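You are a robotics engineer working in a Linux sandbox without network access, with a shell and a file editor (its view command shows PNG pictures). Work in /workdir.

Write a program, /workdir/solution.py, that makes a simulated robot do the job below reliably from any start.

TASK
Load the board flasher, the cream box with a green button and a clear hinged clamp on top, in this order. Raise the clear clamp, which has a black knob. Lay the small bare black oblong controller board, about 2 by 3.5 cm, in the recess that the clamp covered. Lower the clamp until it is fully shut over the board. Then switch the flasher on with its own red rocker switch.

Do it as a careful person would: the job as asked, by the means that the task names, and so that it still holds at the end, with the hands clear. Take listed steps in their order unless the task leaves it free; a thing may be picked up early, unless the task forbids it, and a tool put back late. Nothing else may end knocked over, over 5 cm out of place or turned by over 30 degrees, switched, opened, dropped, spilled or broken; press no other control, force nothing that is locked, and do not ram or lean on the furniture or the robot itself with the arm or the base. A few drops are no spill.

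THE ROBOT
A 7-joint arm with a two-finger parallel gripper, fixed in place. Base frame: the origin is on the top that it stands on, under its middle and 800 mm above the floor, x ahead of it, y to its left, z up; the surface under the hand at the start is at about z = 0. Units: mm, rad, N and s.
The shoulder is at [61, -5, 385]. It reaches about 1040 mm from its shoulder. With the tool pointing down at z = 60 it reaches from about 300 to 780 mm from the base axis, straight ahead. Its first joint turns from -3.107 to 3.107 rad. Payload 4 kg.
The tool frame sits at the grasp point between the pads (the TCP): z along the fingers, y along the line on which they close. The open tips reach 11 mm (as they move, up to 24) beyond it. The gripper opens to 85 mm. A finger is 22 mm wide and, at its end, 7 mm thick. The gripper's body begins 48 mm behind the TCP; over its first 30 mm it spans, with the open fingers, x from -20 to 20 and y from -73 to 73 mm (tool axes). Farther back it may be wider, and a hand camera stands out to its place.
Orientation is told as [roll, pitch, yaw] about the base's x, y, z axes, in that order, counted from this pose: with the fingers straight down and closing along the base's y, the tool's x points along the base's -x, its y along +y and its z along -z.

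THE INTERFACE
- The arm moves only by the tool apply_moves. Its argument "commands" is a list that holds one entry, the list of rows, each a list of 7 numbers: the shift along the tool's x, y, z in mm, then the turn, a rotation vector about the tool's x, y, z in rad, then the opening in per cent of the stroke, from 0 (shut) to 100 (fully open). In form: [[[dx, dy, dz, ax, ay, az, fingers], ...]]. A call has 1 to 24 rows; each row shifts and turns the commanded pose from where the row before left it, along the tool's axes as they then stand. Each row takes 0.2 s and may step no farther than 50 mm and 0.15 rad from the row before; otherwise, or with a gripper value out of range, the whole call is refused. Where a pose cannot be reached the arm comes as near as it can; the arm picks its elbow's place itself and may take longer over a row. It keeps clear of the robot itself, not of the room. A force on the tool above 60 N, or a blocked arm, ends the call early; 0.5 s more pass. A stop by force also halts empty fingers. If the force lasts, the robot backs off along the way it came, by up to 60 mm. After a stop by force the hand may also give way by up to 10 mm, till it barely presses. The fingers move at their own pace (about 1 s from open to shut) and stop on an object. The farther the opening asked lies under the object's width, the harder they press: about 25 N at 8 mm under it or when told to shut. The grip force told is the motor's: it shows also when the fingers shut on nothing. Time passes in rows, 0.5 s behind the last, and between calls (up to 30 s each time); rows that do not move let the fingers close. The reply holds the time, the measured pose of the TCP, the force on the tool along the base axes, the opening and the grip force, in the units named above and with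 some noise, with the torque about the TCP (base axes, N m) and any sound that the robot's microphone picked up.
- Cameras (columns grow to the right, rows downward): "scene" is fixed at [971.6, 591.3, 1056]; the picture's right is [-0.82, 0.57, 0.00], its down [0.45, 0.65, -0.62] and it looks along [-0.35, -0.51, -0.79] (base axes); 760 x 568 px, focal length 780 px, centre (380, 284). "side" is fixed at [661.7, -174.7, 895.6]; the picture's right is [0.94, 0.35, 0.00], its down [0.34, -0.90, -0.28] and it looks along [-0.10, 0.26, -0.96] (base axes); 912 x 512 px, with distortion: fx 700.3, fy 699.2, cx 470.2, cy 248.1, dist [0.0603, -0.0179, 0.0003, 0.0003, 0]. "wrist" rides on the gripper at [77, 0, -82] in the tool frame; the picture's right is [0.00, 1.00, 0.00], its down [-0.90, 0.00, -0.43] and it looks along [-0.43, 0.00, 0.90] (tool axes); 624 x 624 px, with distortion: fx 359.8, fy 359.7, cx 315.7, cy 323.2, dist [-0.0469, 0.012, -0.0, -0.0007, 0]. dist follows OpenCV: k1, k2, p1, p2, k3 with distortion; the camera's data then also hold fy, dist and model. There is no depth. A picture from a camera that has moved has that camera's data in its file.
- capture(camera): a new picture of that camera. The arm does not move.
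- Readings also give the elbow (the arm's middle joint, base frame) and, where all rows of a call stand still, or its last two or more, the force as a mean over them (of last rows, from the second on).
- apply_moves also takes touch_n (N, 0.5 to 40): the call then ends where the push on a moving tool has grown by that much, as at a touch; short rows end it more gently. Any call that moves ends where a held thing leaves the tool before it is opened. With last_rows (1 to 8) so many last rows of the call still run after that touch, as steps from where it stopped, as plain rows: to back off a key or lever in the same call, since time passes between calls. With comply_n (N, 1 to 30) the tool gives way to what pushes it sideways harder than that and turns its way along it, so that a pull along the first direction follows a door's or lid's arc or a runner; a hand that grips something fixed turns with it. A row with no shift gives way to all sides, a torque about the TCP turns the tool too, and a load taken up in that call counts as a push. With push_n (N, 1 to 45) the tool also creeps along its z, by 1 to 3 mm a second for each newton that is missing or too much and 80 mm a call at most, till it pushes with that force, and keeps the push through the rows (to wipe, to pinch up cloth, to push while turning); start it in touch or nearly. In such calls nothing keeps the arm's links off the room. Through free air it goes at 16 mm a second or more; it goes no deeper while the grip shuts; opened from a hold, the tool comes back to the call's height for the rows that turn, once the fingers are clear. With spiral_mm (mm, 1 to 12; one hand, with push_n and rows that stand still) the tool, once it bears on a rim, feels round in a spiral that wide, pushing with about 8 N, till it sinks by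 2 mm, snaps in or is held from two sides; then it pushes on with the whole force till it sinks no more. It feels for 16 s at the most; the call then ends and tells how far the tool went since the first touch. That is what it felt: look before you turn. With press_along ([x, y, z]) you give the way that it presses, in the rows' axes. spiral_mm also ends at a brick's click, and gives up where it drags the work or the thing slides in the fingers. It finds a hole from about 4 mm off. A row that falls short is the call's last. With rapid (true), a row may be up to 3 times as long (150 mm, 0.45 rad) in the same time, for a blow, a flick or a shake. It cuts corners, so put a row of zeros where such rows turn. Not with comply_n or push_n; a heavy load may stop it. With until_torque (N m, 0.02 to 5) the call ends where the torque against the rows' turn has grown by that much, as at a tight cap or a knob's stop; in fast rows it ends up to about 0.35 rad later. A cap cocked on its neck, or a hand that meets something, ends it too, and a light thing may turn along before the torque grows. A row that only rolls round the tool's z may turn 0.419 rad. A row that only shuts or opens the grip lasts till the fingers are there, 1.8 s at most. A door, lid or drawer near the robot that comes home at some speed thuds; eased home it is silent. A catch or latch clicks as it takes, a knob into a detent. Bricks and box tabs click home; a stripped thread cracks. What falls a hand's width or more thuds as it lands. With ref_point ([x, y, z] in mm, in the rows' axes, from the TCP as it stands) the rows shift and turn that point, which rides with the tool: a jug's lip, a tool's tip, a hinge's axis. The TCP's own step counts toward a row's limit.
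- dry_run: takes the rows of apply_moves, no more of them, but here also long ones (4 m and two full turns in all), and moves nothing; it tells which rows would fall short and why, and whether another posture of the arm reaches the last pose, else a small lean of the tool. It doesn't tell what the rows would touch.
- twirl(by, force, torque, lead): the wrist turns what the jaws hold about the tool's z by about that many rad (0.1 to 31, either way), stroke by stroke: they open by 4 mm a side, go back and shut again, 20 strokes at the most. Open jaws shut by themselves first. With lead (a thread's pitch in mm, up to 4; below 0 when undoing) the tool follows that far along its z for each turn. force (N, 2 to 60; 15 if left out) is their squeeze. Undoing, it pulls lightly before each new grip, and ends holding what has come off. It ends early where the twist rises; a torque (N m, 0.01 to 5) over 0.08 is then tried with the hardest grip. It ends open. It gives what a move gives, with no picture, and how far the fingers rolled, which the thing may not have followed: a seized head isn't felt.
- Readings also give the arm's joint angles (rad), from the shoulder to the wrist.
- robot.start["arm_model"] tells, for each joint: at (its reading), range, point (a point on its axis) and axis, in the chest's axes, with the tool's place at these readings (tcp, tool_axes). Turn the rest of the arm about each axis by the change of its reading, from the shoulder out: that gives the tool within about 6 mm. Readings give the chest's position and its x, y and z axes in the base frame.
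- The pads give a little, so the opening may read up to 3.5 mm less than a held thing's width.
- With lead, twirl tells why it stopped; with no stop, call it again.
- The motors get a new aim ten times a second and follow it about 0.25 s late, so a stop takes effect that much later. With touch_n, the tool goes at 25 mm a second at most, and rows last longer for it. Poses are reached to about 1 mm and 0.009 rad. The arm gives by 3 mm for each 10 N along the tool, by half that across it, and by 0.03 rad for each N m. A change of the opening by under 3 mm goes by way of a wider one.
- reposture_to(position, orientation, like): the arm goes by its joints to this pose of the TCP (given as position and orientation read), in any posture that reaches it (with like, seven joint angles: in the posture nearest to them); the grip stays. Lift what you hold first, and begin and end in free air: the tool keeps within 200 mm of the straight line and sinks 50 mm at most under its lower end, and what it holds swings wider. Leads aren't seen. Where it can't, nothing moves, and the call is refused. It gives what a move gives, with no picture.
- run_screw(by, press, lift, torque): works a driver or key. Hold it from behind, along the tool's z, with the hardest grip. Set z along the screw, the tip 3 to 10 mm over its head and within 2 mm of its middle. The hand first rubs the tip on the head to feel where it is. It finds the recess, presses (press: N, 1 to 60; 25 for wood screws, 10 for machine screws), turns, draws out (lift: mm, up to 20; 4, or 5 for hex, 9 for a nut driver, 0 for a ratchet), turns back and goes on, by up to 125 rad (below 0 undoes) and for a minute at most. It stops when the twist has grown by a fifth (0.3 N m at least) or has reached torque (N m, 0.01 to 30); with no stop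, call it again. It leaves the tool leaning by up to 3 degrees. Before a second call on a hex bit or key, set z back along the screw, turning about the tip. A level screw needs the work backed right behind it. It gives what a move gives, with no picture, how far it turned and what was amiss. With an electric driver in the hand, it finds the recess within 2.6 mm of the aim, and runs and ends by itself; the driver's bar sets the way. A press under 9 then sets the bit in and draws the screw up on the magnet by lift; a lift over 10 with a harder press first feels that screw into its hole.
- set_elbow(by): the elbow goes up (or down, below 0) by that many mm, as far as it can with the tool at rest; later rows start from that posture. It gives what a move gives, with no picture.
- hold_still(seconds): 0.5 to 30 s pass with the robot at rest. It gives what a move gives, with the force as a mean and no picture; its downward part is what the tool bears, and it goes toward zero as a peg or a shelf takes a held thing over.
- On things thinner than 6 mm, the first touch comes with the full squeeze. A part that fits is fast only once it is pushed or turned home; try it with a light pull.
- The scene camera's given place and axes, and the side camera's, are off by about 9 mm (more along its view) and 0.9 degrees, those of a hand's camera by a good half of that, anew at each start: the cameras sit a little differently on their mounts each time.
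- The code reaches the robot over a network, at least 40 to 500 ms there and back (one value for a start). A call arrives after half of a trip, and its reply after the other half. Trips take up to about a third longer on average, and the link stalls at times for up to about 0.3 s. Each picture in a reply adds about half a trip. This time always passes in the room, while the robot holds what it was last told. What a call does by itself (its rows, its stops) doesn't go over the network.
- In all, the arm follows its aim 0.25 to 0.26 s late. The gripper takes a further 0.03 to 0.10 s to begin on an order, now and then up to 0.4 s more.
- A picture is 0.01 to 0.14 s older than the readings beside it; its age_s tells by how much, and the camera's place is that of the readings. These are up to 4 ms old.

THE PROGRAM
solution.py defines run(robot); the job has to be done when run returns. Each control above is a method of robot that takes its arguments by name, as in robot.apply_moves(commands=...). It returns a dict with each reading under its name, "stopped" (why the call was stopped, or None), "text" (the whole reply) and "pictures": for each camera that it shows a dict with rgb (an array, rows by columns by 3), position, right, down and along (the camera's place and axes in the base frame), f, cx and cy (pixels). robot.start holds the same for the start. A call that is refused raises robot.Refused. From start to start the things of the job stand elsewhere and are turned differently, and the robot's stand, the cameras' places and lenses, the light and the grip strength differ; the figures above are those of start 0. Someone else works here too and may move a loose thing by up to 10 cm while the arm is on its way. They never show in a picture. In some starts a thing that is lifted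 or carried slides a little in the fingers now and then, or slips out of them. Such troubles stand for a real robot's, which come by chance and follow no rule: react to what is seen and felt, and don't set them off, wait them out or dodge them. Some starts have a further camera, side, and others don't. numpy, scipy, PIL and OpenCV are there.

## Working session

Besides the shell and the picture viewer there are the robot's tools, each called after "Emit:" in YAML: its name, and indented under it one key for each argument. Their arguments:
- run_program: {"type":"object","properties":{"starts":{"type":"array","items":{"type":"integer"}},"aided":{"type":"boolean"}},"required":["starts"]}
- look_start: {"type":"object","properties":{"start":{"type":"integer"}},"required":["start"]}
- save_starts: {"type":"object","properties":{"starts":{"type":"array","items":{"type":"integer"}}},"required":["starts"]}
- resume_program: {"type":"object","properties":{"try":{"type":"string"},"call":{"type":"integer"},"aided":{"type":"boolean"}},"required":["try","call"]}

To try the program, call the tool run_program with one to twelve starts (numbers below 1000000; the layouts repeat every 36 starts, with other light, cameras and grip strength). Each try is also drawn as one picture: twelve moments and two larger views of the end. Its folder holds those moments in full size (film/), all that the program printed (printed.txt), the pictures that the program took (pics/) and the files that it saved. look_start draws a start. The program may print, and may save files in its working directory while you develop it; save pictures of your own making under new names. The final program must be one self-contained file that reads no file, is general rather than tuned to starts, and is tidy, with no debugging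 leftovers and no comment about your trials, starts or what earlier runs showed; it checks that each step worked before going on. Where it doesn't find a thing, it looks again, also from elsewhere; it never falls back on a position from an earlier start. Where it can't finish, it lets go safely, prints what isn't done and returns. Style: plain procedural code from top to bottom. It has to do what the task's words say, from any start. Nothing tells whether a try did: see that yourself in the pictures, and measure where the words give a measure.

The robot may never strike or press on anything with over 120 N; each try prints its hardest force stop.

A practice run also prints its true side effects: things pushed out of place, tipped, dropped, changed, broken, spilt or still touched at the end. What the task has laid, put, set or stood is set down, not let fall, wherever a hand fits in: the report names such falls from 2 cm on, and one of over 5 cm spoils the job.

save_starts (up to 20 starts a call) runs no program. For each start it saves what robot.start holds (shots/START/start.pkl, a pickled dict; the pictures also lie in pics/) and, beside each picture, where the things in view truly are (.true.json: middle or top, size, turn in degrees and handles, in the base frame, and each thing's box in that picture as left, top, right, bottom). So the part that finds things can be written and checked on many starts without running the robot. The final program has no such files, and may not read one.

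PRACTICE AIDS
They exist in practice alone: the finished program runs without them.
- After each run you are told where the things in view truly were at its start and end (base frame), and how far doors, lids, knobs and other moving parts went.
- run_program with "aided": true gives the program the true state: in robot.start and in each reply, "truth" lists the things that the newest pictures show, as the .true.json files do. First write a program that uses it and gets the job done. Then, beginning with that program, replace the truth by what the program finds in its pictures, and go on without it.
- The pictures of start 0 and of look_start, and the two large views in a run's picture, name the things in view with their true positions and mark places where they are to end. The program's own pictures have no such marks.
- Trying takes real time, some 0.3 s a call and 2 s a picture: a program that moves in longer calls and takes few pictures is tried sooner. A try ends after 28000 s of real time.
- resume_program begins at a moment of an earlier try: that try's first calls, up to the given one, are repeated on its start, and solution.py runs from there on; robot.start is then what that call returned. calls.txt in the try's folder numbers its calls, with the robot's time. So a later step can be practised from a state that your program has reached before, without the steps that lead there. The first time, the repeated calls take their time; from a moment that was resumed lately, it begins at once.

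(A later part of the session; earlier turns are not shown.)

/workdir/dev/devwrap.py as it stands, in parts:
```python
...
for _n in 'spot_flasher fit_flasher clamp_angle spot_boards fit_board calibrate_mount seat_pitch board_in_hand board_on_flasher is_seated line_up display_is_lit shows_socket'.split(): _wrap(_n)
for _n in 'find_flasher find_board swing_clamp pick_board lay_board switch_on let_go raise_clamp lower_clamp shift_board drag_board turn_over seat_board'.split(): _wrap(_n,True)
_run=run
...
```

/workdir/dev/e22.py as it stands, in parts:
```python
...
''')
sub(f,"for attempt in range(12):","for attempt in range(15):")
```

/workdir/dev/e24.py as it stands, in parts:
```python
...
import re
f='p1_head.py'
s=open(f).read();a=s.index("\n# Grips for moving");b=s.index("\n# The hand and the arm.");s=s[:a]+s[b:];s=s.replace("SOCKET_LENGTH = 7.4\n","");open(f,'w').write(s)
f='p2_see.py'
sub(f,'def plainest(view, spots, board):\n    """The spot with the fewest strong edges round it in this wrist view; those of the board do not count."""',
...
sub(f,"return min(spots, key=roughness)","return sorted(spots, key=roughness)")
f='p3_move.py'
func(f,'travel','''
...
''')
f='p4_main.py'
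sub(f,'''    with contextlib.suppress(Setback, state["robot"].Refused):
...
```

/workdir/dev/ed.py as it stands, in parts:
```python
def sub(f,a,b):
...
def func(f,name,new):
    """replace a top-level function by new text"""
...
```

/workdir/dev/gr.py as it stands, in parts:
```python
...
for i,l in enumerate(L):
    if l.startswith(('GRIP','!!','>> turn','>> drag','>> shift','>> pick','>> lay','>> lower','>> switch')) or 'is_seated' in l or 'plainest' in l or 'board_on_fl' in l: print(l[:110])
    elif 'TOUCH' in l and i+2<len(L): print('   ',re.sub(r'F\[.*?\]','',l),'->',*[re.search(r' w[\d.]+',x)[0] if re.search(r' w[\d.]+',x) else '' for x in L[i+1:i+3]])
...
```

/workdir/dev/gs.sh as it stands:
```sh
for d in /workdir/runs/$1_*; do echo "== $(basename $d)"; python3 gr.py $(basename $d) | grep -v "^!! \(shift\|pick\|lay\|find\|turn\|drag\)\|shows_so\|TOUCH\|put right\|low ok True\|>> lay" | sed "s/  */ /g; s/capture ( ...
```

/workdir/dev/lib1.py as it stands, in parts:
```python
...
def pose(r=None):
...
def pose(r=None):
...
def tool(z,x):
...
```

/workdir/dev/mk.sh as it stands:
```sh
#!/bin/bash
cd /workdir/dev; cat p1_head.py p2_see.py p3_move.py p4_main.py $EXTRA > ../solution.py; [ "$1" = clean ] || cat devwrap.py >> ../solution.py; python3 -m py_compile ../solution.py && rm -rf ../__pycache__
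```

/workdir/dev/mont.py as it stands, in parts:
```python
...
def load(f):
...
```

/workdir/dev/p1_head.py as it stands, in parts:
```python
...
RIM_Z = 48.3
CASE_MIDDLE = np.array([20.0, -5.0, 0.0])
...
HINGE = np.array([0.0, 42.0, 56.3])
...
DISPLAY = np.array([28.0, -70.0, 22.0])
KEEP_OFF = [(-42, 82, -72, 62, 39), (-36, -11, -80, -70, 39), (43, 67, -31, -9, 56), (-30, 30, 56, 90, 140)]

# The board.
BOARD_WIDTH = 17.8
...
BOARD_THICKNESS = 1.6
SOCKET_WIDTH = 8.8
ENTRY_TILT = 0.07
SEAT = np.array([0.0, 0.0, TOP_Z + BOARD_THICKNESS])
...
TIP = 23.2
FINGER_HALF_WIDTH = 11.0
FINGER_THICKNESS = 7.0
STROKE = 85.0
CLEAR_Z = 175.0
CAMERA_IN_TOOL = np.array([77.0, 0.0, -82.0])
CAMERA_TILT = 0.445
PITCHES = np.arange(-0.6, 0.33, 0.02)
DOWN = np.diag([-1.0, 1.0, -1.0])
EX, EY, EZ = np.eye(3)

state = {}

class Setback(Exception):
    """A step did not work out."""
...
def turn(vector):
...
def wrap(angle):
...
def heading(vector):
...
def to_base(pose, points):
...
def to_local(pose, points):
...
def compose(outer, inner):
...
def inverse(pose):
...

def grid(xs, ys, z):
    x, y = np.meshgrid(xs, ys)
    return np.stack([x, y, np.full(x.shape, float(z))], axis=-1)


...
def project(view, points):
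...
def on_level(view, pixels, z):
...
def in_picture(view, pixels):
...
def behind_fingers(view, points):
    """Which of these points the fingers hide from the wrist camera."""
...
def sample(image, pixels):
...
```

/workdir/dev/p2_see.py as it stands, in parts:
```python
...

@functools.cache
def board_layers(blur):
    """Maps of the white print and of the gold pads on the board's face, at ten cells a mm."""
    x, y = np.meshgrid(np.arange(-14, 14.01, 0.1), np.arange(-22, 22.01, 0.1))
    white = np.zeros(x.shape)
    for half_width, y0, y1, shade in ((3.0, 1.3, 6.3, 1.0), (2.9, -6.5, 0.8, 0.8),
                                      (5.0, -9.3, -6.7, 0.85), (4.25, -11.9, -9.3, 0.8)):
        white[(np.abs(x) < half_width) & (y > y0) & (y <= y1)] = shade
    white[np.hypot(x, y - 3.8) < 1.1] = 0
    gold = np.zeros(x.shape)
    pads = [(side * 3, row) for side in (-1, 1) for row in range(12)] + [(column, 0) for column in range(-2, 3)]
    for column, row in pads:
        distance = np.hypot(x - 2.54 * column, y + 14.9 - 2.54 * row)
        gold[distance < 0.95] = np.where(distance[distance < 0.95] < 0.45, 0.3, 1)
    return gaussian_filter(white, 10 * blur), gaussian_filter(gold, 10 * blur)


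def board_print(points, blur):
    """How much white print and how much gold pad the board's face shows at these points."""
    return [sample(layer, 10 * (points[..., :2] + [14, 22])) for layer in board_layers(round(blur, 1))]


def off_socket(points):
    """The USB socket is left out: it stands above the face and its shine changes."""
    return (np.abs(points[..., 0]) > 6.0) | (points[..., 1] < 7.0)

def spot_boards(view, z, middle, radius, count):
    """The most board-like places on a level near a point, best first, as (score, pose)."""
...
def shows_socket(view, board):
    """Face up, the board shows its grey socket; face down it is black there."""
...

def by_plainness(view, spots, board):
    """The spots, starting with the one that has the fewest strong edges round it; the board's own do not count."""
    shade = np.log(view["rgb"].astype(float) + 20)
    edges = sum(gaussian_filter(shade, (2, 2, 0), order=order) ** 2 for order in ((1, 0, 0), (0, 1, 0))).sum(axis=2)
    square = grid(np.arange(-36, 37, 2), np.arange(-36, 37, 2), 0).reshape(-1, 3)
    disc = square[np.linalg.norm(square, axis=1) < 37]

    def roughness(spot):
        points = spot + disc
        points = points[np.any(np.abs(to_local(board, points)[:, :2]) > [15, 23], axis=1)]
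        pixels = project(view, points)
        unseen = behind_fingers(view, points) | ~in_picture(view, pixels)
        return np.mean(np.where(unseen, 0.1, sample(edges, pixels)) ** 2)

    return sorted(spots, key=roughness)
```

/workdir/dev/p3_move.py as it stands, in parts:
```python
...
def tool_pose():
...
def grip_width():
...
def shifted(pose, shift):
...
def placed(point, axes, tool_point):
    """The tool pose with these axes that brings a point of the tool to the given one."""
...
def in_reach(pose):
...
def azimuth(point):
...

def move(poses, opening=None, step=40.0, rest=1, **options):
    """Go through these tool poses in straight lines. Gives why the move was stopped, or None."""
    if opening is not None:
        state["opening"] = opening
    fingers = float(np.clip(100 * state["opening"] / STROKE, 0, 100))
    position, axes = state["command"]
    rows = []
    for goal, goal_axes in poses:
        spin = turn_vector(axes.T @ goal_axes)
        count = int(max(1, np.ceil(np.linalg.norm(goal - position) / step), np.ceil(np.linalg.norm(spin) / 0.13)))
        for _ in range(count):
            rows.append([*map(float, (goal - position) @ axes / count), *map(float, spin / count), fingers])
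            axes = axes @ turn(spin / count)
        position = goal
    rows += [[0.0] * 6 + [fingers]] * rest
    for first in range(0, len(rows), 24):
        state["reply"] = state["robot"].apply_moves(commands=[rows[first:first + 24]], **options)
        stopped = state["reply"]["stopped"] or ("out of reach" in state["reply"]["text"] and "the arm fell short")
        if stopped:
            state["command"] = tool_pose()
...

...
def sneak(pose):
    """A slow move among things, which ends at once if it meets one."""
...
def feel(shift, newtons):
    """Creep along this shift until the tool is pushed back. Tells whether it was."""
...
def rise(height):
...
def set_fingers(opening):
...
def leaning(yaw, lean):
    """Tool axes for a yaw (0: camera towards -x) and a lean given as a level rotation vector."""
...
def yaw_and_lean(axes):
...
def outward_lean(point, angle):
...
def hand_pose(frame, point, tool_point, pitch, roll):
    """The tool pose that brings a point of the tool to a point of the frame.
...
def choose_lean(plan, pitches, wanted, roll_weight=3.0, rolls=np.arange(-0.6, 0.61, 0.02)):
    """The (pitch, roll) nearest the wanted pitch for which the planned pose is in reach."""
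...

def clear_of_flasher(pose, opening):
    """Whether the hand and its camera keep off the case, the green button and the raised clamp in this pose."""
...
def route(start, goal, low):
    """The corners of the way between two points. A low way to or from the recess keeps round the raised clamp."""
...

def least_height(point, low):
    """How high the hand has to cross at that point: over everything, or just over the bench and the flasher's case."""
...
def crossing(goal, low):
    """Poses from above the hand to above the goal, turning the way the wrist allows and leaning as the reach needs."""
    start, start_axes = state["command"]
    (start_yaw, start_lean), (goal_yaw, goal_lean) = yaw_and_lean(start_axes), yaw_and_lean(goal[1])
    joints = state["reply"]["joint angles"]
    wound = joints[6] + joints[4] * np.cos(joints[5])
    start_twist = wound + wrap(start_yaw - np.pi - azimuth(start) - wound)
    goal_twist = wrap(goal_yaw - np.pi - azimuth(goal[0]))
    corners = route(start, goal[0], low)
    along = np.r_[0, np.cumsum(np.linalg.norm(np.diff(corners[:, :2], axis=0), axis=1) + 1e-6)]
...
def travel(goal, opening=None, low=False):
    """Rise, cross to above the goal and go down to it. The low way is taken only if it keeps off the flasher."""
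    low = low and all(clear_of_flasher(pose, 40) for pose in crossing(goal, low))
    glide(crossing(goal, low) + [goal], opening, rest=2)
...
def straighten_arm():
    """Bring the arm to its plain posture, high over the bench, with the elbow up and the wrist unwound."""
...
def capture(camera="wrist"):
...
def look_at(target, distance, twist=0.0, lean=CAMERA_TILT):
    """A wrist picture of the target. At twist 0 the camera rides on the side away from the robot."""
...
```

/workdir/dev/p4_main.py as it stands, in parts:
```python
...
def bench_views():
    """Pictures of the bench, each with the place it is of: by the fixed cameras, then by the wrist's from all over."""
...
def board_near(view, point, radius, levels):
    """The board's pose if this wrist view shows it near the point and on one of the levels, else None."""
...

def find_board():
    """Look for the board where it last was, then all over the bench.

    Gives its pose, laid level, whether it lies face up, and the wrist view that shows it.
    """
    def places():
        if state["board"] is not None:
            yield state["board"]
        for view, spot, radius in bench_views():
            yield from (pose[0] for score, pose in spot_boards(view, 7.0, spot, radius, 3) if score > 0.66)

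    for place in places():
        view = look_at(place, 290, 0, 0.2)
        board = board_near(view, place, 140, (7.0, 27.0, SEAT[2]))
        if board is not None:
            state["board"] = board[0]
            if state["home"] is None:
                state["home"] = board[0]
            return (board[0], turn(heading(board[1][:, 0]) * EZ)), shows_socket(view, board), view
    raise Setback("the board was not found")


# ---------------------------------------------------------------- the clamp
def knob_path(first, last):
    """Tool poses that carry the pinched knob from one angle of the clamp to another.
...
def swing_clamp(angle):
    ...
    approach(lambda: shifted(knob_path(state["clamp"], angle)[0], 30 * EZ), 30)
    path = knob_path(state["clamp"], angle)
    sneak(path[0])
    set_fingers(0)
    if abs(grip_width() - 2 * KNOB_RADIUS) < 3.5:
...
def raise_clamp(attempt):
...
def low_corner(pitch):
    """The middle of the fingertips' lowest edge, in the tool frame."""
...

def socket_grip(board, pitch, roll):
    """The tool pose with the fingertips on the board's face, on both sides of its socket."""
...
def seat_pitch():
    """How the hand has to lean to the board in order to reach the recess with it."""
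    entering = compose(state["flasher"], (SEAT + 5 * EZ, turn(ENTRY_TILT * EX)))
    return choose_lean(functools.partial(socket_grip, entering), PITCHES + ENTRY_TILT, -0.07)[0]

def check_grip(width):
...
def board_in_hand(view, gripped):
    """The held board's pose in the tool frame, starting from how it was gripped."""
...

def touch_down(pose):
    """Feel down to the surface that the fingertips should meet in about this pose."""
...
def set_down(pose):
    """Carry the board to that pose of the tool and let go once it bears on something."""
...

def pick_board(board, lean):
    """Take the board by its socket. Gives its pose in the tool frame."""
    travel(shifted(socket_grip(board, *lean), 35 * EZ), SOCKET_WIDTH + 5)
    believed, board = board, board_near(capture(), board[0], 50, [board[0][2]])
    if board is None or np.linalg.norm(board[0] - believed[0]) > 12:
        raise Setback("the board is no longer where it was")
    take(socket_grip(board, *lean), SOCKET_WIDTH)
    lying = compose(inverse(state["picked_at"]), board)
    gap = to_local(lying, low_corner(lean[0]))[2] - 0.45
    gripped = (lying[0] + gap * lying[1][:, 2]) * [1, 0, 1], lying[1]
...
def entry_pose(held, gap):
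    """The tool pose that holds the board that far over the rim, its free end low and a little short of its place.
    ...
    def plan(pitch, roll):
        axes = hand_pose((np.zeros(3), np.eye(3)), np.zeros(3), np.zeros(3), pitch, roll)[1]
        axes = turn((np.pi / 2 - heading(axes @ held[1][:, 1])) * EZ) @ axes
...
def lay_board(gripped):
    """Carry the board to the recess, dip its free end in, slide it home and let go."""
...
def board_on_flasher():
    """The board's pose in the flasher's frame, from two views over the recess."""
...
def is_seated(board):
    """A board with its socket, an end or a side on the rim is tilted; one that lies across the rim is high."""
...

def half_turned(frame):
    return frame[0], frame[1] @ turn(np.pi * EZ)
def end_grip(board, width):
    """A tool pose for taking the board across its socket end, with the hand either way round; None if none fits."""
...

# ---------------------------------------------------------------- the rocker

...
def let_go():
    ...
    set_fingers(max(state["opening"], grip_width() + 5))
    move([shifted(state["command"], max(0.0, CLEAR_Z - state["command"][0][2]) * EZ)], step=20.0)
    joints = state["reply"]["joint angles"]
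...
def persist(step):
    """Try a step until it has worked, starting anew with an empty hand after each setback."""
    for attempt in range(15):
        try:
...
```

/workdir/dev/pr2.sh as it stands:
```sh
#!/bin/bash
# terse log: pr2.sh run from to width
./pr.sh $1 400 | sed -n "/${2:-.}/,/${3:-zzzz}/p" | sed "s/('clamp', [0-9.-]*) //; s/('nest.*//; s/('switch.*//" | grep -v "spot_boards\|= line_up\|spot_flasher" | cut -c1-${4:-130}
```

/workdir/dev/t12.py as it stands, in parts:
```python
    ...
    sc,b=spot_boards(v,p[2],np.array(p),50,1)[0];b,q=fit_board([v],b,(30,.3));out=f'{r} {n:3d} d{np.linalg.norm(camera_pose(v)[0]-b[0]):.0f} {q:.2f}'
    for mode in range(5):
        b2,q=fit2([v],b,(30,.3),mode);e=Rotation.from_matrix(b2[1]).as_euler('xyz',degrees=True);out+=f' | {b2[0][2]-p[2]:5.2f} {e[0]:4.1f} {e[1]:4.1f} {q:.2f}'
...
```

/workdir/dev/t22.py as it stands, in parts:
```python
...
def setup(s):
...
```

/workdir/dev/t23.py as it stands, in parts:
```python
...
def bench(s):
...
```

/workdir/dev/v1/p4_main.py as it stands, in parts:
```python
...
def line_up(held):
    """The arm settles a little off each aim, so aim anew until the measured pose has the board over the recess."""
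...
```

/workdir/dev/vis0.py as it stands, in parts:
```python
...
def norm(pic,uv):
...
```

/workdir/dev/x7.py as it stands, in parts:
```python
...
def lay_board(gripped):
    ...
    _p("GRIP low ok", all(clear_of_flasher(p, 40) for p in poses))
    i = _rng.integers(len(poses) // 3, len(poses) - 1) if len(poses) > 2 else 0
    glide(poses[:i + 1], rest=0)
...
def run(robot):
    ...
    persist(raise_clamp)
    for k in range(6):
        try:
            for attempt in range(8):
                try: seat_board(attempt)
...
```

```bash
cd /workdir/dev; mkdir -p v3; cp p?_*.py v3/; cat > e25.py <<'E'
from ed import *
sub('p1_head.py','''KEEP_OFF = [(-42, 82, -72, 62, 39), (-36, -11, -80, -70, 39), (43, 67, -31, -9, 56), (-30, 30, 56, 90, 140)]
''','''BODY_BOXES = [((-42, -72, -20), (82, 62, 44)), ((-36, -80, -20), (-11, -70, 39)), ((42, -32, 0), (68, -8, 56))]
CLAMP_BOXES = [((-26, -84, -5), (26, 8, 6)), ((-10, -81, 0), (10, -61, 25)), ((-10, -50, -12), (10, -34, 0))]
''')
sub('p1_head.py','''CLEAR_Z = 175.0
''','')
func('p3_move.py','clear_of_flasher','''@functools.cache
def hand_outline(opening):
    """Points on the fingers, their links, the gripper's body and the camera, in the tool frame."""
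    half = opening / 2
    depths, xs, ys = np.transpose([(-110, 42, 42), (-85, 32, 52 + 0.4 * half), (-65, 20, 64 + 0.2 * half),
                                   (-28, 15, half + 30), (0, 11, half + 9), (TIP, 11, half + 8)])
    spread = np.linspace(-1, 1, 9)
    hand = [grid(np.interp(z, depths, xs) * spread, np.interp(z, depths, ys) * spread, z)
            for z in np.linspace(-110, TIP, 18)]
    camera = [CAMERA_IN_TOOL + grid(24 * spread, 26 * spread, z) for z in (-10, 0, 10)]
    return np.reshape(hand + camera, (-1, 3))


def clear_of_flasher(pose, opening):
    """Whether the hand keeps off the case, the rocker, the green button and the clamp in this pose."""
    def inside(points, boxes):
        return any(np.any(np.all((low < points) & (points < high), axis=1)) for low, high in boxes)

    hand = to_local(state["flasher"], to_base(pose, hand_outline(round(opening))))
    return not inside(hand, BODY_BOXES) and not inside(to_local((HINGE, turn(-state["clamp"] * EX)), hand), CLAMP_BOXES)


def fits(pose, opening):
    return in_reach(pose) and clear_of_flasher(pose, opening)
''')
func('p3_move.py','least_height','''def clear_height():
    """How high the hand passes over everything. It keeps no higher than needed, as a lamp hangs over the bench."""
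    return 175.0 if state["clamp"] > 0.05 else 130.0


def least_height(point, low):
    """How high the hand has to cross at that point: over everything, or just over the bench and the flasher's case."""
    if low:
        return np.interp(np.linalg.norm(to_local(state["flasher"], point)[:2] - CASE_MIDDLE[:2]), [140, 200], [100, 62])
    return clear_height()
''')
sub('p3_move.py','''def move(poses,''','''def twist_of(pose):
    """How far the wrist is wound in this pose: 0 with the camera on the side away from the robot."""
    return wrap(yaw_and_lean(pose[1])[0] - np.pi - azimuth(pose[0]))


def move(poses,''')
sub('p3_move.py','''    (start_yaw, start_lean), (goal_yaw, goal_lean) = yaw_and_lean(start_axes), yaw_and_lean(goal[1])
''','''    start_lean, goal_lean = yaw_and_lean(start_axes)[1], yaw_and_lean(goal[1])[1]
''')
sub('p3_move.py','''    start_twist = wound + wrap(start_yaw - np.pi - azimuth(start) - wound)
    goal_twist = wrap(goal_yaw - np.pi - azimuth(goal[0]))
''','''    start_twist, goal_twist = wound + wrap(twist_of(state["command"]) - wound), twist_of(goal)
''')
sub('p3_move.py','clear_of_flasher(pose, 40) for pose','clear_of_flasher(pose, grip_width() if opening is None else opening) for pose')
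sub('p4_main.py','CLEAR_Z - state','clear_height() - state')
E
cat ed.py; python3 e25.py; grep -n "CLEAR_Z" p?_*.py; python3 - <<E
import json,glob
for f in glob.glob('../shots/3/pics/*scene.true.json'):
    for t in json.load(open(f))['things']:
        if 'flasher' in t['name']: print({k:v for k,v in t.items() if k!='box'})
E
```

```text
def sub(f,a,b):
    s=open(f).read(); assert s.count(a)==1,(f,a,s.count(a)); open(f,'w').write(s.replace(a,b))
def func(f,name,new):
    """replace a top-level function by new text"""
    import re
    s=open(f).read();a=s.index(f'def {name}(');m=re.search(r'\n\n\n(?=\S)',s[a:])
    b=a+m.start()+1 if m else len(s)
    if new: s=s[:a]+new.strip('\n')+'\n'+s[b:]
    else: s=s[:a]+s[b+2:]
    open(f,'w').write(s)
{'name': 'flasher clamp', 'centre': [793.0, -4.0, 57.0], 'handles': [[822.0, -11.0, 71.0]], 'moves': 'turns', 'axis': [-0.24, -0.97, 0.0], 'pivot': [754.0, 6.0, 56.0], 'now': -0.0, 'shut_open': [0.0, 105.0]}
{'name': 'flasher nest', 'top': [794.0, -4.0, 45.0], 'size': [19.0, 34.0], 'yaw': 76.0}
{'name': 'flasher switch', 'centre': [859.0, -46.0, 25.0], 'handles': [[863.0, -47.0, 24.0]], 'moves': 'turns', 'axis': [-0.24, -0.97, 0.0], 'pivot': [858.0, -46.0, 25.0], 'now': -12.0, 'shut_open': [-12.0, 12.0]}
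```

```bash
cd /workdir/dev; cat > e26.py <<'E'
from ed import *
import re
s=open('p1_head.py').read()
s=re.sub(r'BODY_BOXES = .*\nCLAMP_BOXES = .*\n','''BODY_BOXES = [((-42, -72, -20), (82, 62, 44)), ((-36, -80, -20), (-11, -70, 39)), ((42, -32, 0), (68, -8, 56)),
              ((-28, 34, 0), (28, 50, 64))]
CLAMP_BOXES = [((-21, -82, -5), (21, 0, 5)), ((-9, -80, 0), (9, -62, 24)), ((-9, -51, -12), (9, -33, 0))]
''',s)
s=s.replace('''def grid(xs''','''def turned(frame, yaw):
    return frame[0], frame[1] @ turn(yaw * EZ)


def levelled(frame):
    return frame[0], turn(heading(frame[1][:, 0]) * EZ)


def grid(xs''').replace('''EX, EY, EZ = np.eye(3)
''','''EX, EY, EZ = np.eye(3)
ORIGIN = np.zeros(3), np.eye(3)
''')
open('p1_head.py','w').write(s)
f='p4_main.py'
func(f,'find_board','''def find_board():
    """Look for the board where it last was, then all over the bench.

    Gives its pose, laid level, whether it lies face up, and the wrist view that shows it.
    """
    def places():
        if state["board"] is not None:
            yield state["board"]
        for view, spot, radius in bench_views():
            yield from (pose[0] for score, pose in spot_boards(view, 7.0, spot, radius, 3) if score > 0.66)

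    for place in places():
        view = look_at(place, 290, 0, 0.2)
        board = board_near(view, place, 140, (7.0, 27.0, SEAT[2]))
        if board is not None:
            lowest = SEAT[2] if on_flasher(board[0]) else BOARD_THICKNESS
            state["board"] = on_level(view, project(view, board[0]), max(board[0][2], lowest))[0]
            if state["home"] is None:
                state["home"] = state["board"]
            return levelled((state["board"], board[1])), shows_socket(view, board), view
    raise Setback("the board was not found")
''')
sub(f,'def find_board():','''def on_flasher(point):
    return point[2] > 30


def find_board():''')
sub(f,'''    path = knob_path(state["clamp"], angle)
    sneak''','''    path = knob_path(state["clamp"], angle)
    state["clamp"] = max(state["clamp"], angle)
    sneak''')
func(f,'socket_grip','''def end_grip(board, pitch, roll, reverse=False):
    """The tool pose with the fingertips level with the board's face, on both sides of its socket end.

    The camera is over the board's free end, or, in reverse, beyond its socket.
    """
    along = 16.0 if (pitch > 0) != reverse else 8.5
    return hand_pose(turned((to_base(board, along * EY), board[1]), np.pi * reverse), np.zeros(3), low_corner(pitch),
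                     pitch, roll)


def held_width(face_up):
    """Face up, the board is held by its socket; face down, by the edges of the end that the socket raises."""
    return SOCKET_WIDTH if face_up else BOARD_WIDTH
''')
sub(f,'''functools.partial(socket_grip, entering)''','''functools.partial(end_grip, entering)''')
func(f,'touch_down','')
func(f,'take','''def lower_to(pose):
    """Feel down to that pose of the tool. Tells whether the fingertips met something on the way."""
    sneak(shifted(pose, 20 * EZ))
    line_up(TIP * EZ, 0.7)
    return feel(-20 * EZ, 3)


def take(board, face_up, grip):
    """Look at the board from close by, shut the fingers on it and lift it.

    The grip is the tool's pose in the board's frame. Gives the pose in which the board lay.
    """
    travel(shifted(compose(board, grip), 35 * EZ), held_width(face_up) + 5, low=True)
    seen = board_near(capture(), board[0], 50, [board[0][2]])
    if seen is None or np.linalg.norm(seen[0] - board[0]) > 12:
        raise Setback("the board is no longer where it was")
    board = seen if face_up else levelled(seen)
    if not lower_to(shifted(compose(board, grip), -9 * EZ)):
        raise Setback("the fingers did not find the board")
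    state["picked_at"] = tool_pose()
    set_fingers(0)
    rise(25)
    check_grip(held_width(face_up))
    state["tried"].clear()
    return board
''')
func(f,'pick_board','''def pick_board(board, lean):
    """Take the board by its socket. Gives its pose in the tool frame."""
    board = take(board, True, end_grip(ORIGIN, *lean))
    lying = compose(inverse(state["picked_at"]), board)
    gap = to_local(lying, low_corner(lean[0]))[2] - 0.45
    gripped = (lying[0] + gap * lying[1][:, 2]) * [1, 0, 1], lying[1]
    board_in_hand(capture(), gripped)
    return gripped
''')
sub(f,'hand_pose((np.zeros(3), np.eye(3)), np.zeros(3)','hand_pose(ORIGIN, np.zeros(3)')
s=open(f).read();a=s.index('def half_turned');b=s.index('# ---------------------------------------------------------------- the rocker')
s=s[:a]+'''def room_at(point):
    """How much room the board has there: on the bench, from the flasher; on its top, from the rim and the edges."""
    x, y, _ = to_local(state["flasher"], point)
    dx, dy = np.abs([x, y] - CASE_MIDDLE[:2])
    return min(60 - dx, 65 - dy, max(abs(x) - 17.5, abs(y) - 25)) if on_flasher(point) else np.hypot(dx, dy)


def nudge_board(board, view, choice):
    """Push the board with the shut fingertips to where it has more room.

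    On the bench they slide against its edge; on the flasher they pass over the rim and against its socket end.
    """
    if on_flasher(board[0]):
        aim, height, length = to_base(board, 11 * EY), RIM_Z + 0.5, 15
    else:
        aim, height, length = board[0], -2.0, 40
    corners = to_base(board, grid([-9, 9], [-17, 17], 0).reshape(-1, 3))
    pushes = []
    for yaw in heading(state["flasher"][1][:, 0]) + np.radians(np.arange(0, 360, 15)):
        way, across, _ = turn(yaw * EZ).T
        run_up = np.max((aim - corners) @ way) + FINGER_THICKNESS + 4
        for lean, aside, side in itertools.product(np.arange(0, 0.45, 0.07), (0, 8, -8), (1, -1)):
            axes = leaning(yaw + side * np.pi / 2, outward_lean(aim, lean))
            tip = aim - run_up * way + aside * across
            tip[2] = state["flasher"][0][2] + height + np.abs(axes[2, :2]) @ [FINGER_HALF_WIDTH, FINGER_THICKNESS]
            pose = placed(tip, axes, TIP * EZ)
            stroke = (length + run_up - FINGER_THICKNESS - BOARD_WIDTH / 2) * way
            if all(fits(shifted(pose, share * stroke), 0) for share in (0, 0.5, 1)):
                pushes.append((board[0] + length * way, pose, stroke))
                break
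    if not pushes:
        raise Setback("the board lies where the fingers cannot get at it")
    pushes = sorted(pushes, key=lambda push: -room_at(push[0]))[:4]
    _, pose, stroke = sorted(pushes, key=lambda push: roughness(view, push[0], board))[choice % len(pushes)]
    travel(shifted(pose, 40 * EZ), 0)
    lower_to(pose)
    feel(stroke, 4)
    rise(30)


def spare_grip(board, face_up, reverse):
    """A grip that fits where the board lies: with the hand that way round if it can be, and leaning little."""
    leans = sorted(itertools.product(np.arange(-0.57, 0.6, 0.06), (0, 0.06, -0.06, 0.12, -0.12)),
                   key=lambda lean: np.hypot(lean[0] - 0.1, 4 * lean[1]))
    grips = (end_grip(ORIGIN, *lean, way) for way in (reverse, not reverse) for lean in leans)
    return next((grip for grip in grips if fits(compose(board, grip), held_width(face_up) + 5)), None)


def clear_spot(board):
    """A frame on a bare patch between the flasher and where the board first lay; its Y points to the robot."""
    middle = to_base(state["flasher"], CASE_MIDDLE)
    bearing = heading(state["home"] - middle)
    spots = [middle + turn((bearing + aside) * EZ) @ [distance, 0, 0]
             for distance in range(155, 250, 10) for aside in np.arange(-0.42, 0.43, 0.06)]
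    view = look_at(np.mean(spots, axis=0), 320, 0, 0.2)
    spot = min(spots, key=lambda spot: roughness(view, spot, board))
    return spot, turn((azimuth(spot) + np.pi / 2) * EZ)


def shift_board(board, face_up, grip, next_grip):
    """Move the board to a bare patch, turned so that the next grip will fit there."""
    def suits(pose):
        return fits(pose, 30) and in_reach(shifted(pose, 60 * EZ)) and abs(twist_of(pose)) < 2.75

    spot = clear_spot(board)
    places = [turned(spot, yaw) for yaw in sorted(np.arange(-3, 3.1, 0.2), key=abs)]
    place = max(places, key=lambda place: (suits(compose(place, grip)), suits(compose(place, next_grip))))
    take(board, face_up, grip)
    set_down(compose(place, grip))


def turn_over(grip):
    """Take the board with a slanting hand, roll the hand half round and stand the board so that it tips on its back."""
    straighten_arm()
    board, face_up, _ = find_board()
    toward_robot = -np.cos(heading(board[1][:, 1]) - azimuth(board[0]))
    if not face_up and toward_robot > 0.8 and fits(compose(board, grip), BOARD_WIDTH + 5):
        board = take(board, face_up, grip)
        set_down(hand_pose(turned(board, np.pi), [0, 10, 26], low_corner(1.0), -0.72, 0))


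def put_right(board, face_up, view, misses):
    """Bring a board that is hard to take into the open, and face up. Each miss so far calls for another way."""
    position, axes = compose(inverse(state["flasher"]), board)
    in_recess = np.linalg.norm(position - SEAT) < 6 and abs(axes[1, 1]) > 0.95
    grip = spare_grip(board, face_up, misses % 4 == 2)
    if grip is None or misses % 4 == 3 and not in_recess:
        nudge_board(board, view, misses // (4 if grip else 1))
    elif face_up:
        shift_board(board, face_up, grip, end_grip(ORIGIN, seat_pitch(), 0))
    else:
        slanting = hand_pose(ORIGIN, 11 * EY, low_corner(1.0), 1.0, 0)
        shift_board(board, face_up, grip, slanting)
        turn_over(slanting)


def seat_board(attempt):
    """Lay the board in the recess, having taken it at the lean that the hand will need there."""
    if attempt:
        raise_clamp(attempt)
    board, face_up, view = find_board()
    misses = sum(np.linalg.norm(place - board[0]) < 8 for place in state["tried"])
    state["tried"].append(board[0])
    lean = choose_lean(functools.partial(end_grip, board), PITCHES + ENTRY_TILT, seat_pitch())
    if not face_up or misses % 4 > 1 or not clear_of_flasher(end_grip(board, *lean), SOCKET_WIDTH + 5):
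        put_right(board, face_up, view, misses)
        raise Setback("the board had to be put right first")
    lay_board(pick_board(board, lean))
    if not is_seated(board_on_flasher()):
        raise Setback("the board does not lie flat in the recess")


'''+s[b:]
s=s.replace('for attempt in range(15):','for attempt in range(24):')
open(f,'w').write(s)
func('p2_see.py','by_plainness','''def roughness(view, spot, board):
    """How much strong edges show round that spot; the board's own do not count."""
    if "edges" not in view:
        shade = np.log(view["rgb"].astype(float) + 20)
        view["edges"] = sum(gaussian_filter(shade, (2, 2, 0), order=order) ** 2 for order in ((1, 0, 0), (0, 1, 0)))
    square = grid(np.arange(-36, 37, 2), np.arange(-36, 37, 2), 0).reshape(-1, 3)
    points = spot + square[np.linalg.norm(square, axis=1) < 37]
    points = points[np.any(np.abs(to_local(board, points)[:, :2]) > [15, 23], axis=1)]
    pixels = project(view, points)
    unseen = behind_fingers(view, points) | ~in_picture(view, pixels)
    return np.mean(np.where(unseen, 0.1, sample(view["edges"], pixels)) ** 2)
''')
sub('p2_see.py','''view["edges"] = sum(gaussian_filter(shade, (2, 2, 0), order=order) ** 2 for order in ((1, 0, 0), (0, 1, 0)))''','''slopes = [gaussian_filter(shade, (2, 2, 0), order=order) for order in ((1, 0, 0), (0, 1, 0))]
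        view["edges"] = np.sum(np.square(slopes), axis=(0, 3))''')
sub('devwrap.py','shift_board drag_board','shift_board nudge_board')
E
python3 e26.py; cat > t27.py <<'E'
from t22 import *
# the contact of start 57
setup(21);state['flasher']=(np.array([719,7.5,0.3]),turn(np.radians(1.5)*EZ));state['clamp']=np.radians(105)
for z in (100,95,90,85,81.4):
    po=np.array([666.9,18.5,z]),Rotation.from_euler('xyz',[0.019,-0.08,2.617]).as_matrix()@DOWN;print(z,clear_of_flasher(po,13.6),end='; ')
print()
for s in range(36):
    setup(s);fl=state['flasher'];sp=seat_pitch()
    state['clamp']=np.radians(104) if sp>-0.1 else np.radians(92)
    T={}
    for f in glob.glob(f'../shots/{s}/pics/*.true.json'): T.update({t['name']:t for t in json.load(open(f))['things']})
    b=(state['home'],turn(np.radians(T['controller board']['yaw'])*EZ))
    lean=choose_lean(functools.partial(end_grip,b),PITCHES+ENTRY_TILT,sp);g=end_grip(b,*lean)
    held=compose(inverse(g),b);goal=entry_pose(held,25)[0]
    state['command']=shifted(g,25*EZ);state['reply']=dict(state['reply']);state['reply']['joint angles']=[0,0,0,0,0,0,twist_of(g)]
    low=[clear_of_flasher(p,9) for p in crossing(goal,True)]
    seat=compose(fl,(SEAT,np.eye(3)));l2=choose_lean(functools.partial(end_grip,seat),PITCHES+ENTRY_TILT,sp)
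    print(s,'pitch %.2f'%sp,'lean2',np.round(l2,2),'low',all(low),[i-len(low) for i,x in enumerate(low) if not x],'repick',clear_of_flasher(end_grip(seat,*l2),14),'twist %.2f'%twist_of(goal))
E
python3 t27.py
```

```text
100 True; 95 True; 90 True; 85 True; 81.4 False; 
0 pitch -0.15 lean2 [-0.21  0.  ] low True [] repick True twist -2.41
1 pitch -0.37 lean2 [-0.53 -0.1 ] low True [] repick True twist -2.09
2 pitch -0.07 lean2 [-0.13  0.  ] low True [] repick True twist -2.84
3 pitch 0.07 lean2 [0.07 0.  ] low True [] repick True twist -0.25
4 pitch -0.07 lean2 [-0.07  0.  ] low True [] repick True twist -0.94
5 pitch -0.21 lean2 [-0.29  0.  ] low True [] repick True twist -2.73
6 pitch -0.19 lean2 [-0.29  0.  ] low True [] repick True twist 2.53
7 pitch 0.11 lean2 [0.11 0.  ] low True [] repick True twist -0.93
8 pitch -0.27 lean2 [-0.37 -0.02] low True [] repick True twist -2.23
9 pitch -0.07 lean2 [-0.11  0.  ] low True [] repick True twist -2.61
10 pitch 0.21 lean2 [ 0.23 -0.02] low True [] repick True twist -1.11
11 pitch -0.07 lean2 [-0.07  0.  ] low True [] repick True twist -2.51
12 pitch -0.07 lean2 [-0.07  0.  ] low True [] repick True twist -0.76
13 pitch -0.07 lean2 [-0.07  0.  ] low True [] repick True twist -1.67
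14 pitch -0.07 lean2 [-0.07  0.  ] low True [] repick True twist -0.65
15 pitch -0.09 lean2 [-0.17  0.  ] low True [] repick True twist -2.73
16 pitch -0.05 lean2 [-0.05  0.  ] low True [] repick True twist 0.68
17 pitch 0.13 lean2 [0.13 0.  ] low True [] repick True twist -0.51
18 pitch -0.03 lean2 [-0.03  0.  ] low True [] repick True twist -0.94
19 pitch -0.17 lean2 [-0.31 -0.04] low True [] repick True twist -1.95
20 pitch 0.23 lean2 [0.23 0.  ] low True [] repick True twist -0.77
21 pitch -0.07 lean2 [-0.07  0.  ] low True [] repick True twist -1.59
22 pitch -0.07 lean2 [-0.07  0.  ] low True [] repick True twist -2.31
23 pitch 0.09 lean2 [0.09 0.  ] low True [] repick True twist -0.95
24 pitch -0.07 lean2 [-0.07  0.  ] low True [] repick True twist -0.92
25 pitch 0.39 lean2 [ 0.39 -0.14] low True [] repick False twist -0.95
26 pitch -0.07 lean2 [-0.11  0.  ] low True [] repick True twist 3.14
27 pitch -0.15 lean2 [-0.23  0.  ] low True [] repick True twist -2.49
28 pitch -0.01 lean2 [-0.01  0.  ] low True [] repick True twist -1.00
29 pitch 0.27 lean2 [0.27 0.  ] low True [] repick True twist -0.86
30 pitch -0.43 lean2 [-0.51  0.06] low True [] repick True twist 2.31
31 pitch 0.25 lean2 [0.25 0.  ] low True [] repick True twist -0.73
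32 pitch -0.07 lean2 [-0.07  0.  ] low True [] repick True twist -0.14
33 pitch -0.07 lean2 [-0.07  0.  ] low True [] repick True twist -1.99
34 pitch -0.07 lean2 [-0.07  0.  ] low True [] repick True twist -1.50
35 pitch 0.11 lean2 [ 0.19 -0.08] low True [] repick True twist -1.40
```

```bash
cd /workdir/dev; python3 - <<'E'
from ed import *
sub('p1_head.py','((-21, -82, -5), (21, 0, 5)), ((-9, -80, 0), (9, -62, 24))','((-22, -83, -6), (22, 0, 6)), ((-10, -81, 0), (10, -61, 25))')
sub('p4_main.py','(0, 0.06, -0.06, 0.12, -0.12)','np.arange(-0.18, 0.2, 0.06)')
E
cat > t28.py <<'E'
from t22 import *
from multiprocessing import Pool
class Done(Exception): pass
def travel(goal,*a,**k): state['goal']=goal;raise Done
def roughness(v,s,b): return 0
def work(s):
    rng=np.random.default_rng(s);setup(s);fl=state['flasher'];sp=seat_pitch();state['clamp']=np.radians(104) if sp>-0.1 else np.radians(92)
    c=to_local(fl,route(state['home'],to_base(fl,SEAT),True));out=[]
    for kind in ['top']*5+['wall']*5+['seat']:
        while 1:
            a=c[-2]*rng.uniform(0,1)+rng.normal(0,15,3);b=(a,turn(rng.uniform(0,6.3)*EZ))
            if kind=='seat': b=(SEAT,np.eye(3));break
            pts=to_base(b,grid([-9,0,9],[-17,0,17],0).reshape(-1,3));gap=np.linalg.norm(np.maximum(np.abs(pts[:,:2]-[20,-5])-[60,65],0),axis=1).min()
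            if kind=='wall' and 0<gap<20: a[2]=1.6;break
            if kind=='top' and np.all(np.abs(a[:2]-[20,-5])<[58,63]) and np.linalg.norm(a[:2]-[55,-20])>28: a[2]=47 if room_at(to_base(fl,[a[0],a[1],47]))>0 else 50;break
        B=compose(fl,b);t=time.time()
        lean=choose_lean(functools.partial(end_grip,B),PITCHES+ENTRY_TILT,sp);direct=clear_of_flasher(end_grip(B,*lean),14)
        up,down=[spare_grip(B,f,False) is not None for f in (True,False)]
        try: nudge_board(B,None,0)
        except Done: n=True
        except Setback: n=False
        out.append((kind,direct,abs(lean[1])>0.2,up,down,n,down or n,time.time()-t,s))
    return out
if __name__=='__main__':
    res=sum(Pool(6).map(work,range(36)),[])
    for k in ('top','wall','seat'): print(k,'direct, bigroll, up, down, nudge, any, time',np.mean([r[1:-1] for r in res if r[0]==k],axis=0),[r[-1] for r in res if r[0]==k and not r[6]])
E
nproc; OMP_NUM_THREADS=1 timeout 550 python3 t28.py
```

```text
2multiprocessing.pool.RemoteTraceback: 
"""
Traceback (most recent call last):
  File "/workdir/dev/t28.py", line 19, in work
    try: nudge_board(B,None,0)
         ~~~~~~~~~~~^^^^^^^^^^
  File "<string>", line 355, in nudge_board
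  File "<string>", line 355, in <lambda>
  File "<string>", line 477, in roughness
TypeError: argument of type 'NoneType' is not iterable
"""

The above exception was the direct cause of the following exception:

Traceback (most recent call last):
  File "/workdir/dev/t28.py", line 25, in <module>
    res=sum(Pool(6).map(work,range(36)),[])
            ~~~~~~~~~~~^^^^^^^^^^^^^^^^
TypeError: argument of type 'NoneType' is not iterable
```

```bash
cd /workdir/dev; sed -i "s/^from t22 import \*/from lib2 import *\nexec(open('lib2.py').read());exec(open('t22.py').read().split('if __name__')[0].replace('from lib2 import *',''))/; s/Pool(6)/Pool(2)/" t28.py; OMP_NUM_THREADS=1 timeout 570 python3 t28.py 2>&1 | tail -8
```

```text
top direct, bigroll, up, down, nudge, any, time [0.59 0.01 0.88 0.82 1.   1.   0.46] []
wall direct, bigroll, up, down, nudge, any, time [0.35 0.   0.77 0.68 1.   1.   0.97] []
seat direct, bigroll, up, down, nudge, any, time [0.97 0.   0.97 0.97 1.   1.   0.66] []
```

```bash
cd /workdir/dev; python3 - <<'E'
s=open('x7.py').read()
s=s.replace("i = _rng.integers(len(poses) // 3, len(poses) - 1) if len(poses) > 2 else 0","""near = [i for i in range(len(poses) - 1) if np.linalg.norm(to_local(state["flasher"], poses[i][0])[:2] - CASE_MIDDLE[:2]) < 105]
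    i = _rng.choice(near) if near else 0""").replace("range(6)","range(5)").replace("for attempt in range(8)","for attempt in range(12)")
open('x7.py','w').write(s)
E
sed -i "s/'>> drag'/'>> nudge'/" gr.py; sed -i 's/turn\\|drag/turn\\|nudge/' gs.sh; EXTRA=x7.py ./mk.sh && python3 -m pyflakes ../solution.py 2>&1 | head; grep -c "" ../solution.py; grep -n "socket_grip\|half_turned\|by_plainness\|touch_down\|drag_board" ../solution.py; ls ../runs | tail -3
```

```text
python3.13: No module named pyflakes
1301
019_start62
019_start65
019_start68
```

Emit:
run_program:
  starts: [21,3,8]
  aided: true

```text
start 21: the program ran to its end; ended at 1298 s after 521 calls; force stops 0; side effects: none; picture: runs/020_start21/film.png
truly, at the start (base frame, mm): flasher clamp middle [719.0, 8.0, 57.0], turned to -0.0 degrees (shut 0.0, open 105.0); controller board middle [499.0, -21.0, 7.0], turned -138.0 degrees; flasher nest top [719.0, 7.0, 45.0], turned 1.0 degrees; flasher switch middle [696.0, -67.0, 25.0], turned to -12.0 degrees (shut -12.0, open 12.0); cable middle [530.0, 88.0, 6.0], turned to -0.0 degrees (shut -55.0, open 55.0); white ribbon cable middle [548.0, 71.0, 6.0], turned -45.0 degrees; cable middle [512.0, 105.0, 6.0], turned to -0.0 degrees (shut -55.0, open 55.0); cable middle [566.0, 54.0, 6.0], turned to 0.0 degrees (shut -55.0, open 55.0); cable middle [503.0, 126.0, 5.0], turned to -0.0 degrees (shut -55.0, open 55.0); cable middle [572.0, 128.0, 6.0], turned to -0.0 degrees (shut -55.0, open 55.0); white ribbon cable middle [588.0, 110.0, 6.0], turned -45.0 degrees; cable middle [524.0, 145.0, 5.0], turned to -0.0 degrees (shut -55.0, open 55.0); rainbow ribbon cable middle [480.0, 108.0, 5.0], turned -45.0 degrees; cable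 middle [554.0, 146.0, 6.0], turned to -0.0 degrees (shut -55.0, open 55.0); cable middle [486.0, 46.0, 6.0], turned to -0.0 degrees (shut -55.0, open 55.0); white ribbon cable middle [503.0, 28.0, 6.0], turned -45.0 degrees
truly, at the end (base frame, mm): flasher clamp middle [717.0, 61.0, 95.0], turned to 105.0 degrees (shut 0.0, open 105.0); controller board middle [531.0, -48.0, 2.0], turned 109.0 degrees; flasher nest top [717.0, 8.0, 45.0], turned 0.0 degrees; flasher switch middle [692.0, -66.0, 25.0], turned to -12.0 degrees (shut -12.0, open 12.0); cable middle [521.0, 11.0, 6.0], turned to 0.0 degrees (shut -55.0, open 55.0); white ribbon cable middle [503.0, 29.0, 6.0], turned -44.0 degrees; cross screwdriver middle [502.0, -148.0, 15.0], turned 43.0 degrees; cable middle [486.0, 46.0, 6.0], turned to -0.0 degrees (shut -55.0, open 55.0); test key a middle [526.0, -206.0, 44.0], slid to -0.0 (shut 0.0, open 4.0); cable middle [566.0, 54.0, 6.0], turned to 0.0 degrees (shut -55.0, open 55.0); cable middle [468.0, 64.0, 6.0], turned to -0.0 degrees (shut -55.0, open 55.0); white ribbon cable middle [548.0, 71.0, 6.0], turned -45.0 degrees; wrapped base plate middle [381.0, -41.0, 9.0], turned -45.0 degrees; test key s middle [546.0, -226.0, 44.0], slid to -0.0 (shut 0.0, open 4.0); cable middle [530.0, 88.0, 6.0], turned to -0.0 degrees (shut -55.0, open 55.0); cable middle [413.0, 52.0, 5.0], turned to 0.0 degrees (shut -55.0, open 55.0)
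truly, parts that move: flasher clamp turns from 0 (shut) to 105 (open) degrees: -0 at the start, -0 to 105 on the way, 105 at the end; flasher switch turns from -12 (shut) to 12 (open) degrees: -12 at the start, -12 to -12 on the way, -12 at the end; cable turns from -55 (shut) to 55 (open) degrees: -0 at the start, -0 to -0 on the way, -0 at the end; cable turns from -55 (shut) to 55 (open) degrees: -0 at the start, -0 to -0 on the way, -0 at the end; cable turns from -55 (shut) to 55 (open) degrees: 0 at the start, 0 to 0 on the way, 0 at the end; cable turns from -55 (shut) to 55 (open) degrees: -0 at the start, -0 to -0 on the way, -0 at the end; cable turns from -55 (shut) to 55 (open) degrees: -0 at the start, -0 to -0 on the way, -0 at the end; cable turns from -55 (shut) to 55 (open) degrees: -0 at the start, -0 to -0 on the way, -0 at the end

start 3: the program ran to its end; ended at 612 s after 243 calls; force stops 0; side effects: none; picture: runs/020_start3/film.png
truly, at the start (base frame, mm): flasher clamp middle [793.0, -4.0, 57.0], turned to -0.0 degrees (shut 0.0, open 105.0); controller board middle [480.0, 55.0, 9.0], turned -45.0 degrees; flasher nest top [794.0, -4.0, 45.0], turned 76.0 degrees; flasher switch middle [859.0, -46.0, 25.0], turned to -12.0 degrees (shut -12.0, open 12.0); test key a middle [526.0, -206.0, 44.0], slid to -0.0 (shut 0.0, open 4.0); test key s middle [546.0, -226.0, 44.0], slid to -0.0 (shut 0.0, open 4.0); test key d middle [566.0, -246.0, 44.0], slid to -0.0 (shut 0.0, open 4.0); cross screwdriver middle [502.0, -148.0, 15.0], turned 43.0 degrees; key tester switch middle [503.0, -221.0, 21.0], turned to -12.0 degrees (shut -12.0, open 12.0); test key f middle [586.0, -266.0, 44.0], slid to -0.0 (shut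 0.0, open 4.0); key tester middle [575.0, -217.0, 20.0], turned -45.0 degrees; block battery middle [626.0, -215.0, 31.0], turned -45.0 degrees; keycap puller middle [651.0, -149.0, 8.0], turned -37.0 degrees; cable middle [521.0, 10.0, 6.0], turned to 0.0 degrees (shut -55.0, open 55.0); wrapped base plate middle [381.0, -41.0, 9.0], turned -45.0 degrees; white ribbon cable middle [503.0, 28.0, 6.0], turned -45.0 degrees
truly, at the end (base frame, mm): flasher clamp middle [742.0, 9.0, 96.0], turned to 101.3 degrees (shut 0.0, open 105.0); controller board middle [776.0, 14.0, 50.0], turned 65.0 degrees; flasher nest top [791.0, -3.0, 45.0], turned 76.0 degrees; flasher switch middle [857.0, -45.0, 25.0], turned to -12.0 degrees (shut -12.0, open 12.0); flash button middle [824.0, 45.0, 47.0], slid to -0.0 (shut 0.0, open 3.0); board flasher middle [801.0, 15.0, 31.0], turned 76.0 degrees; board flasher cord middle [858.0, 134.0, 18.0]; label printer lid middle [982.0, -92.0, 82.0], turned to -0.0 degrees (shut 0.0, open 105.0); label printer switch middle [883.0, -138.0, 31.0], turned to -12.0 degrees (shut -12.0, open 12.0); trackball middle [785.0, -162.0, 21.0], turned -45.0 degrees; print button middle [949.0, -168.0, 80.0], slid to -0.0 (shut 0.0, open 3.0); ball rest ring middle [785.0, -162.0, 4.0], turned -45.0 degrees; label printer middle [953.0, -122.0, 39.0], turned -45.0 degrees; cable middle [606.0, 92.0, 6.0], turned to 0.0 degrees (shut -55.0, open 55.0); board flasher plug middle [1002.0, 182.0, 88.0], turned -45.0 degrees; bag of audio jacks middle [647.0, 175.0, 8.0], turned -45.0 degrees
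truly, parts that move: flasher clamp turns from 0 (shut) to 105 (open) degrees: -0 at the start, -0 to 101.3 on the way, 101.3 at the end; flasher switch turns from -12 (shut) to 12 (open) degrees: -12 at the start, -12 to -12 on the way, -12 at the end; test key a slides from 0 (shut) to 4 (open) mm: -0 at the start, -0 to -0 on the way, -0 at the end; test key s slides from 0 (shut) to 4 (open) mm: -0 at the start, -0 to -0 on the way, -0 at the end; test key d slides from 0 (shut) to 4 (open) mm: -0 at the start, -0 to -0 on the way, -0 at the end; key tester switch turns from -12 (shut) to 12 (open) degrees: -12 at the start, -12 to -12 on the way, -12 at the end; test key f slides from 0 (shut) to 4 (open) mm: -0 at the start, -0 to -0 on the way, -0 at the end; cable turns from -55 (shut) to 55 (open) degrees: 0 at the start, 0 to 0 on the way, 0 at the end

start 8: the program ran to its end; ended at 688 s after 245 calls; force stops 0; side effects: none; picture: runs/020_start8/film.png
truly, at the start (base frame, mm): flasher clamp middle [842.0, 87.0, 57.0], turned to -0.0 degrees (shut 0.0, open 105.0); controller board middle [547.0, -71.0, 7.0], turned 128.0 degrees; flasher nest top [842.0, 86.0, 45.0], turned -31.0 degrees; flasher switch middle [783.0, 36.0, 25.0], turned to -12.0 degrees (shut -12.0, open 12.0); wrapped holder board middle [487.0, 211.0, 7.0], turned -45.0 degrees; desk mat middle [477.0, 194.0, 3.0], turned -45.0 degrees; sensor chip middle [498.0, 140.0, 12.0], turned -50.0 degrees; sensor lens middle [514.0, 153.0, 12.0], turned -51.0 degrees; bag of rubber pads middle [426.0, 164.0, 7.0], turned -45.0 degrees; sensor box lid middle [558.0, 165.0, 18.0], turned to 160.1 degrees (shut 0.0, open 182.0); bag with audio cable middle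 [359.0, 257.0, 11.0], turned -45.0 degrees; sensor box middle [516.0, 131.0, 9.0], turned -51.0 degrees; flattened mat sleeve middle [413.0, 154.0, 0.0], turned -45.0 degrees; round sensor board middle [524.0, 123.0, 11.0], turned -51.0 degrees; bag of screws middle [545.0, 276.0, 9.0], turned -45.0 degrees; controller box lid middle [477.0, 100.0, 8.0], turned to 180.3 degrees (shut 0.0, open 182.0)
truly, at the end (base frame, mm): flasher clamp middle [866.0, 126.0, 97.0], turned to 94.5 degrees (shut 0.0, open 105.0); controller board middle [871.0, 79.0, 47.0], turned -30.0 degrees; flasher nest top [842.0, 86.0, 45.0], turned -31.0 degrees; flasher switch middle [783.0, 36.0, 25.0], turned to -12.0 degrees (shut -12.0, open 12.0); flash button middle [879.0, 41.0, 47.0], slid to -0.0 (shut 0.0, open 3.0); board flasher middle [857.0, 72.0, 31.0], turned -31.0 degrees; board flasher plug middle [1037.0, 146.0, 88.0], turned -45.0 degrees; board flasher cord middle [962.0, 176.0, 10.0]; bag of audio jacks middle [682.0, 139.0, 8.0], turned -45.0 degrees; label printer lid middle [1018.0, -128.0, 82.0], turned to -0.0 degrees (shut 0.0, open 105.0); cable middle [641.0, 56.0, 6.0], turned to 0.0 degrees (shut -55.0, open 55.0); white ribbon cable middle [624.0, 75.0, 6.0], turned -45.0 degrees; bag of diodes middle [635.0, 188.0, 9.0], turned -45.0 degrees; label printer middle [988.0, -158.0, 39.0], turned -45.0 degrees; cable middle [607.0, 92.0, 6.0], turned to -0.0 degrees (shut -55.0, open 55.0); cable middle [601.0, 18.0, 6.0], turned to 0.0 degrees (shut -55.0, open 55.0)
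truly, parts that move: flasher clamp turns from 0 (shut) to 105 (open) degrees: -0 at the start, -0 to 94.6 on the way, 94.5 at the end; flasher switch turns from -12 (shut) to 12 (open) degrees: -12 at the start, -12 to -12 on the way, -12 at the end; sensor box lid turns from 0 (shut) to 182 (open) degrees: 160.1 at the start, 160.1 to 160.1 on the way, 160.1 at the end; controller box lid turns from 0 (shut) to 182 (open) degrees: 180.3 at the start, 180.3 to 180.3 on the way, 180.3 at the end; flash button slides from 0 (shut) to 3 (open) mm: -0 at the start, -0 to -0 on the way, -0 at the end; cable turns from -55 (shut) to 55 (open) degrees: 0 at the start, 0 to 0 on the way, 0 at the end; cable turns from -55 (shut) to 55 (open) degrees: -0 at the start, -0 to -0 on the way, -0 at the end; cable turns from -55 (shut) to 55 (open) degrees: -0 at the start, -0 to -0 on the way, -0 at the end
```

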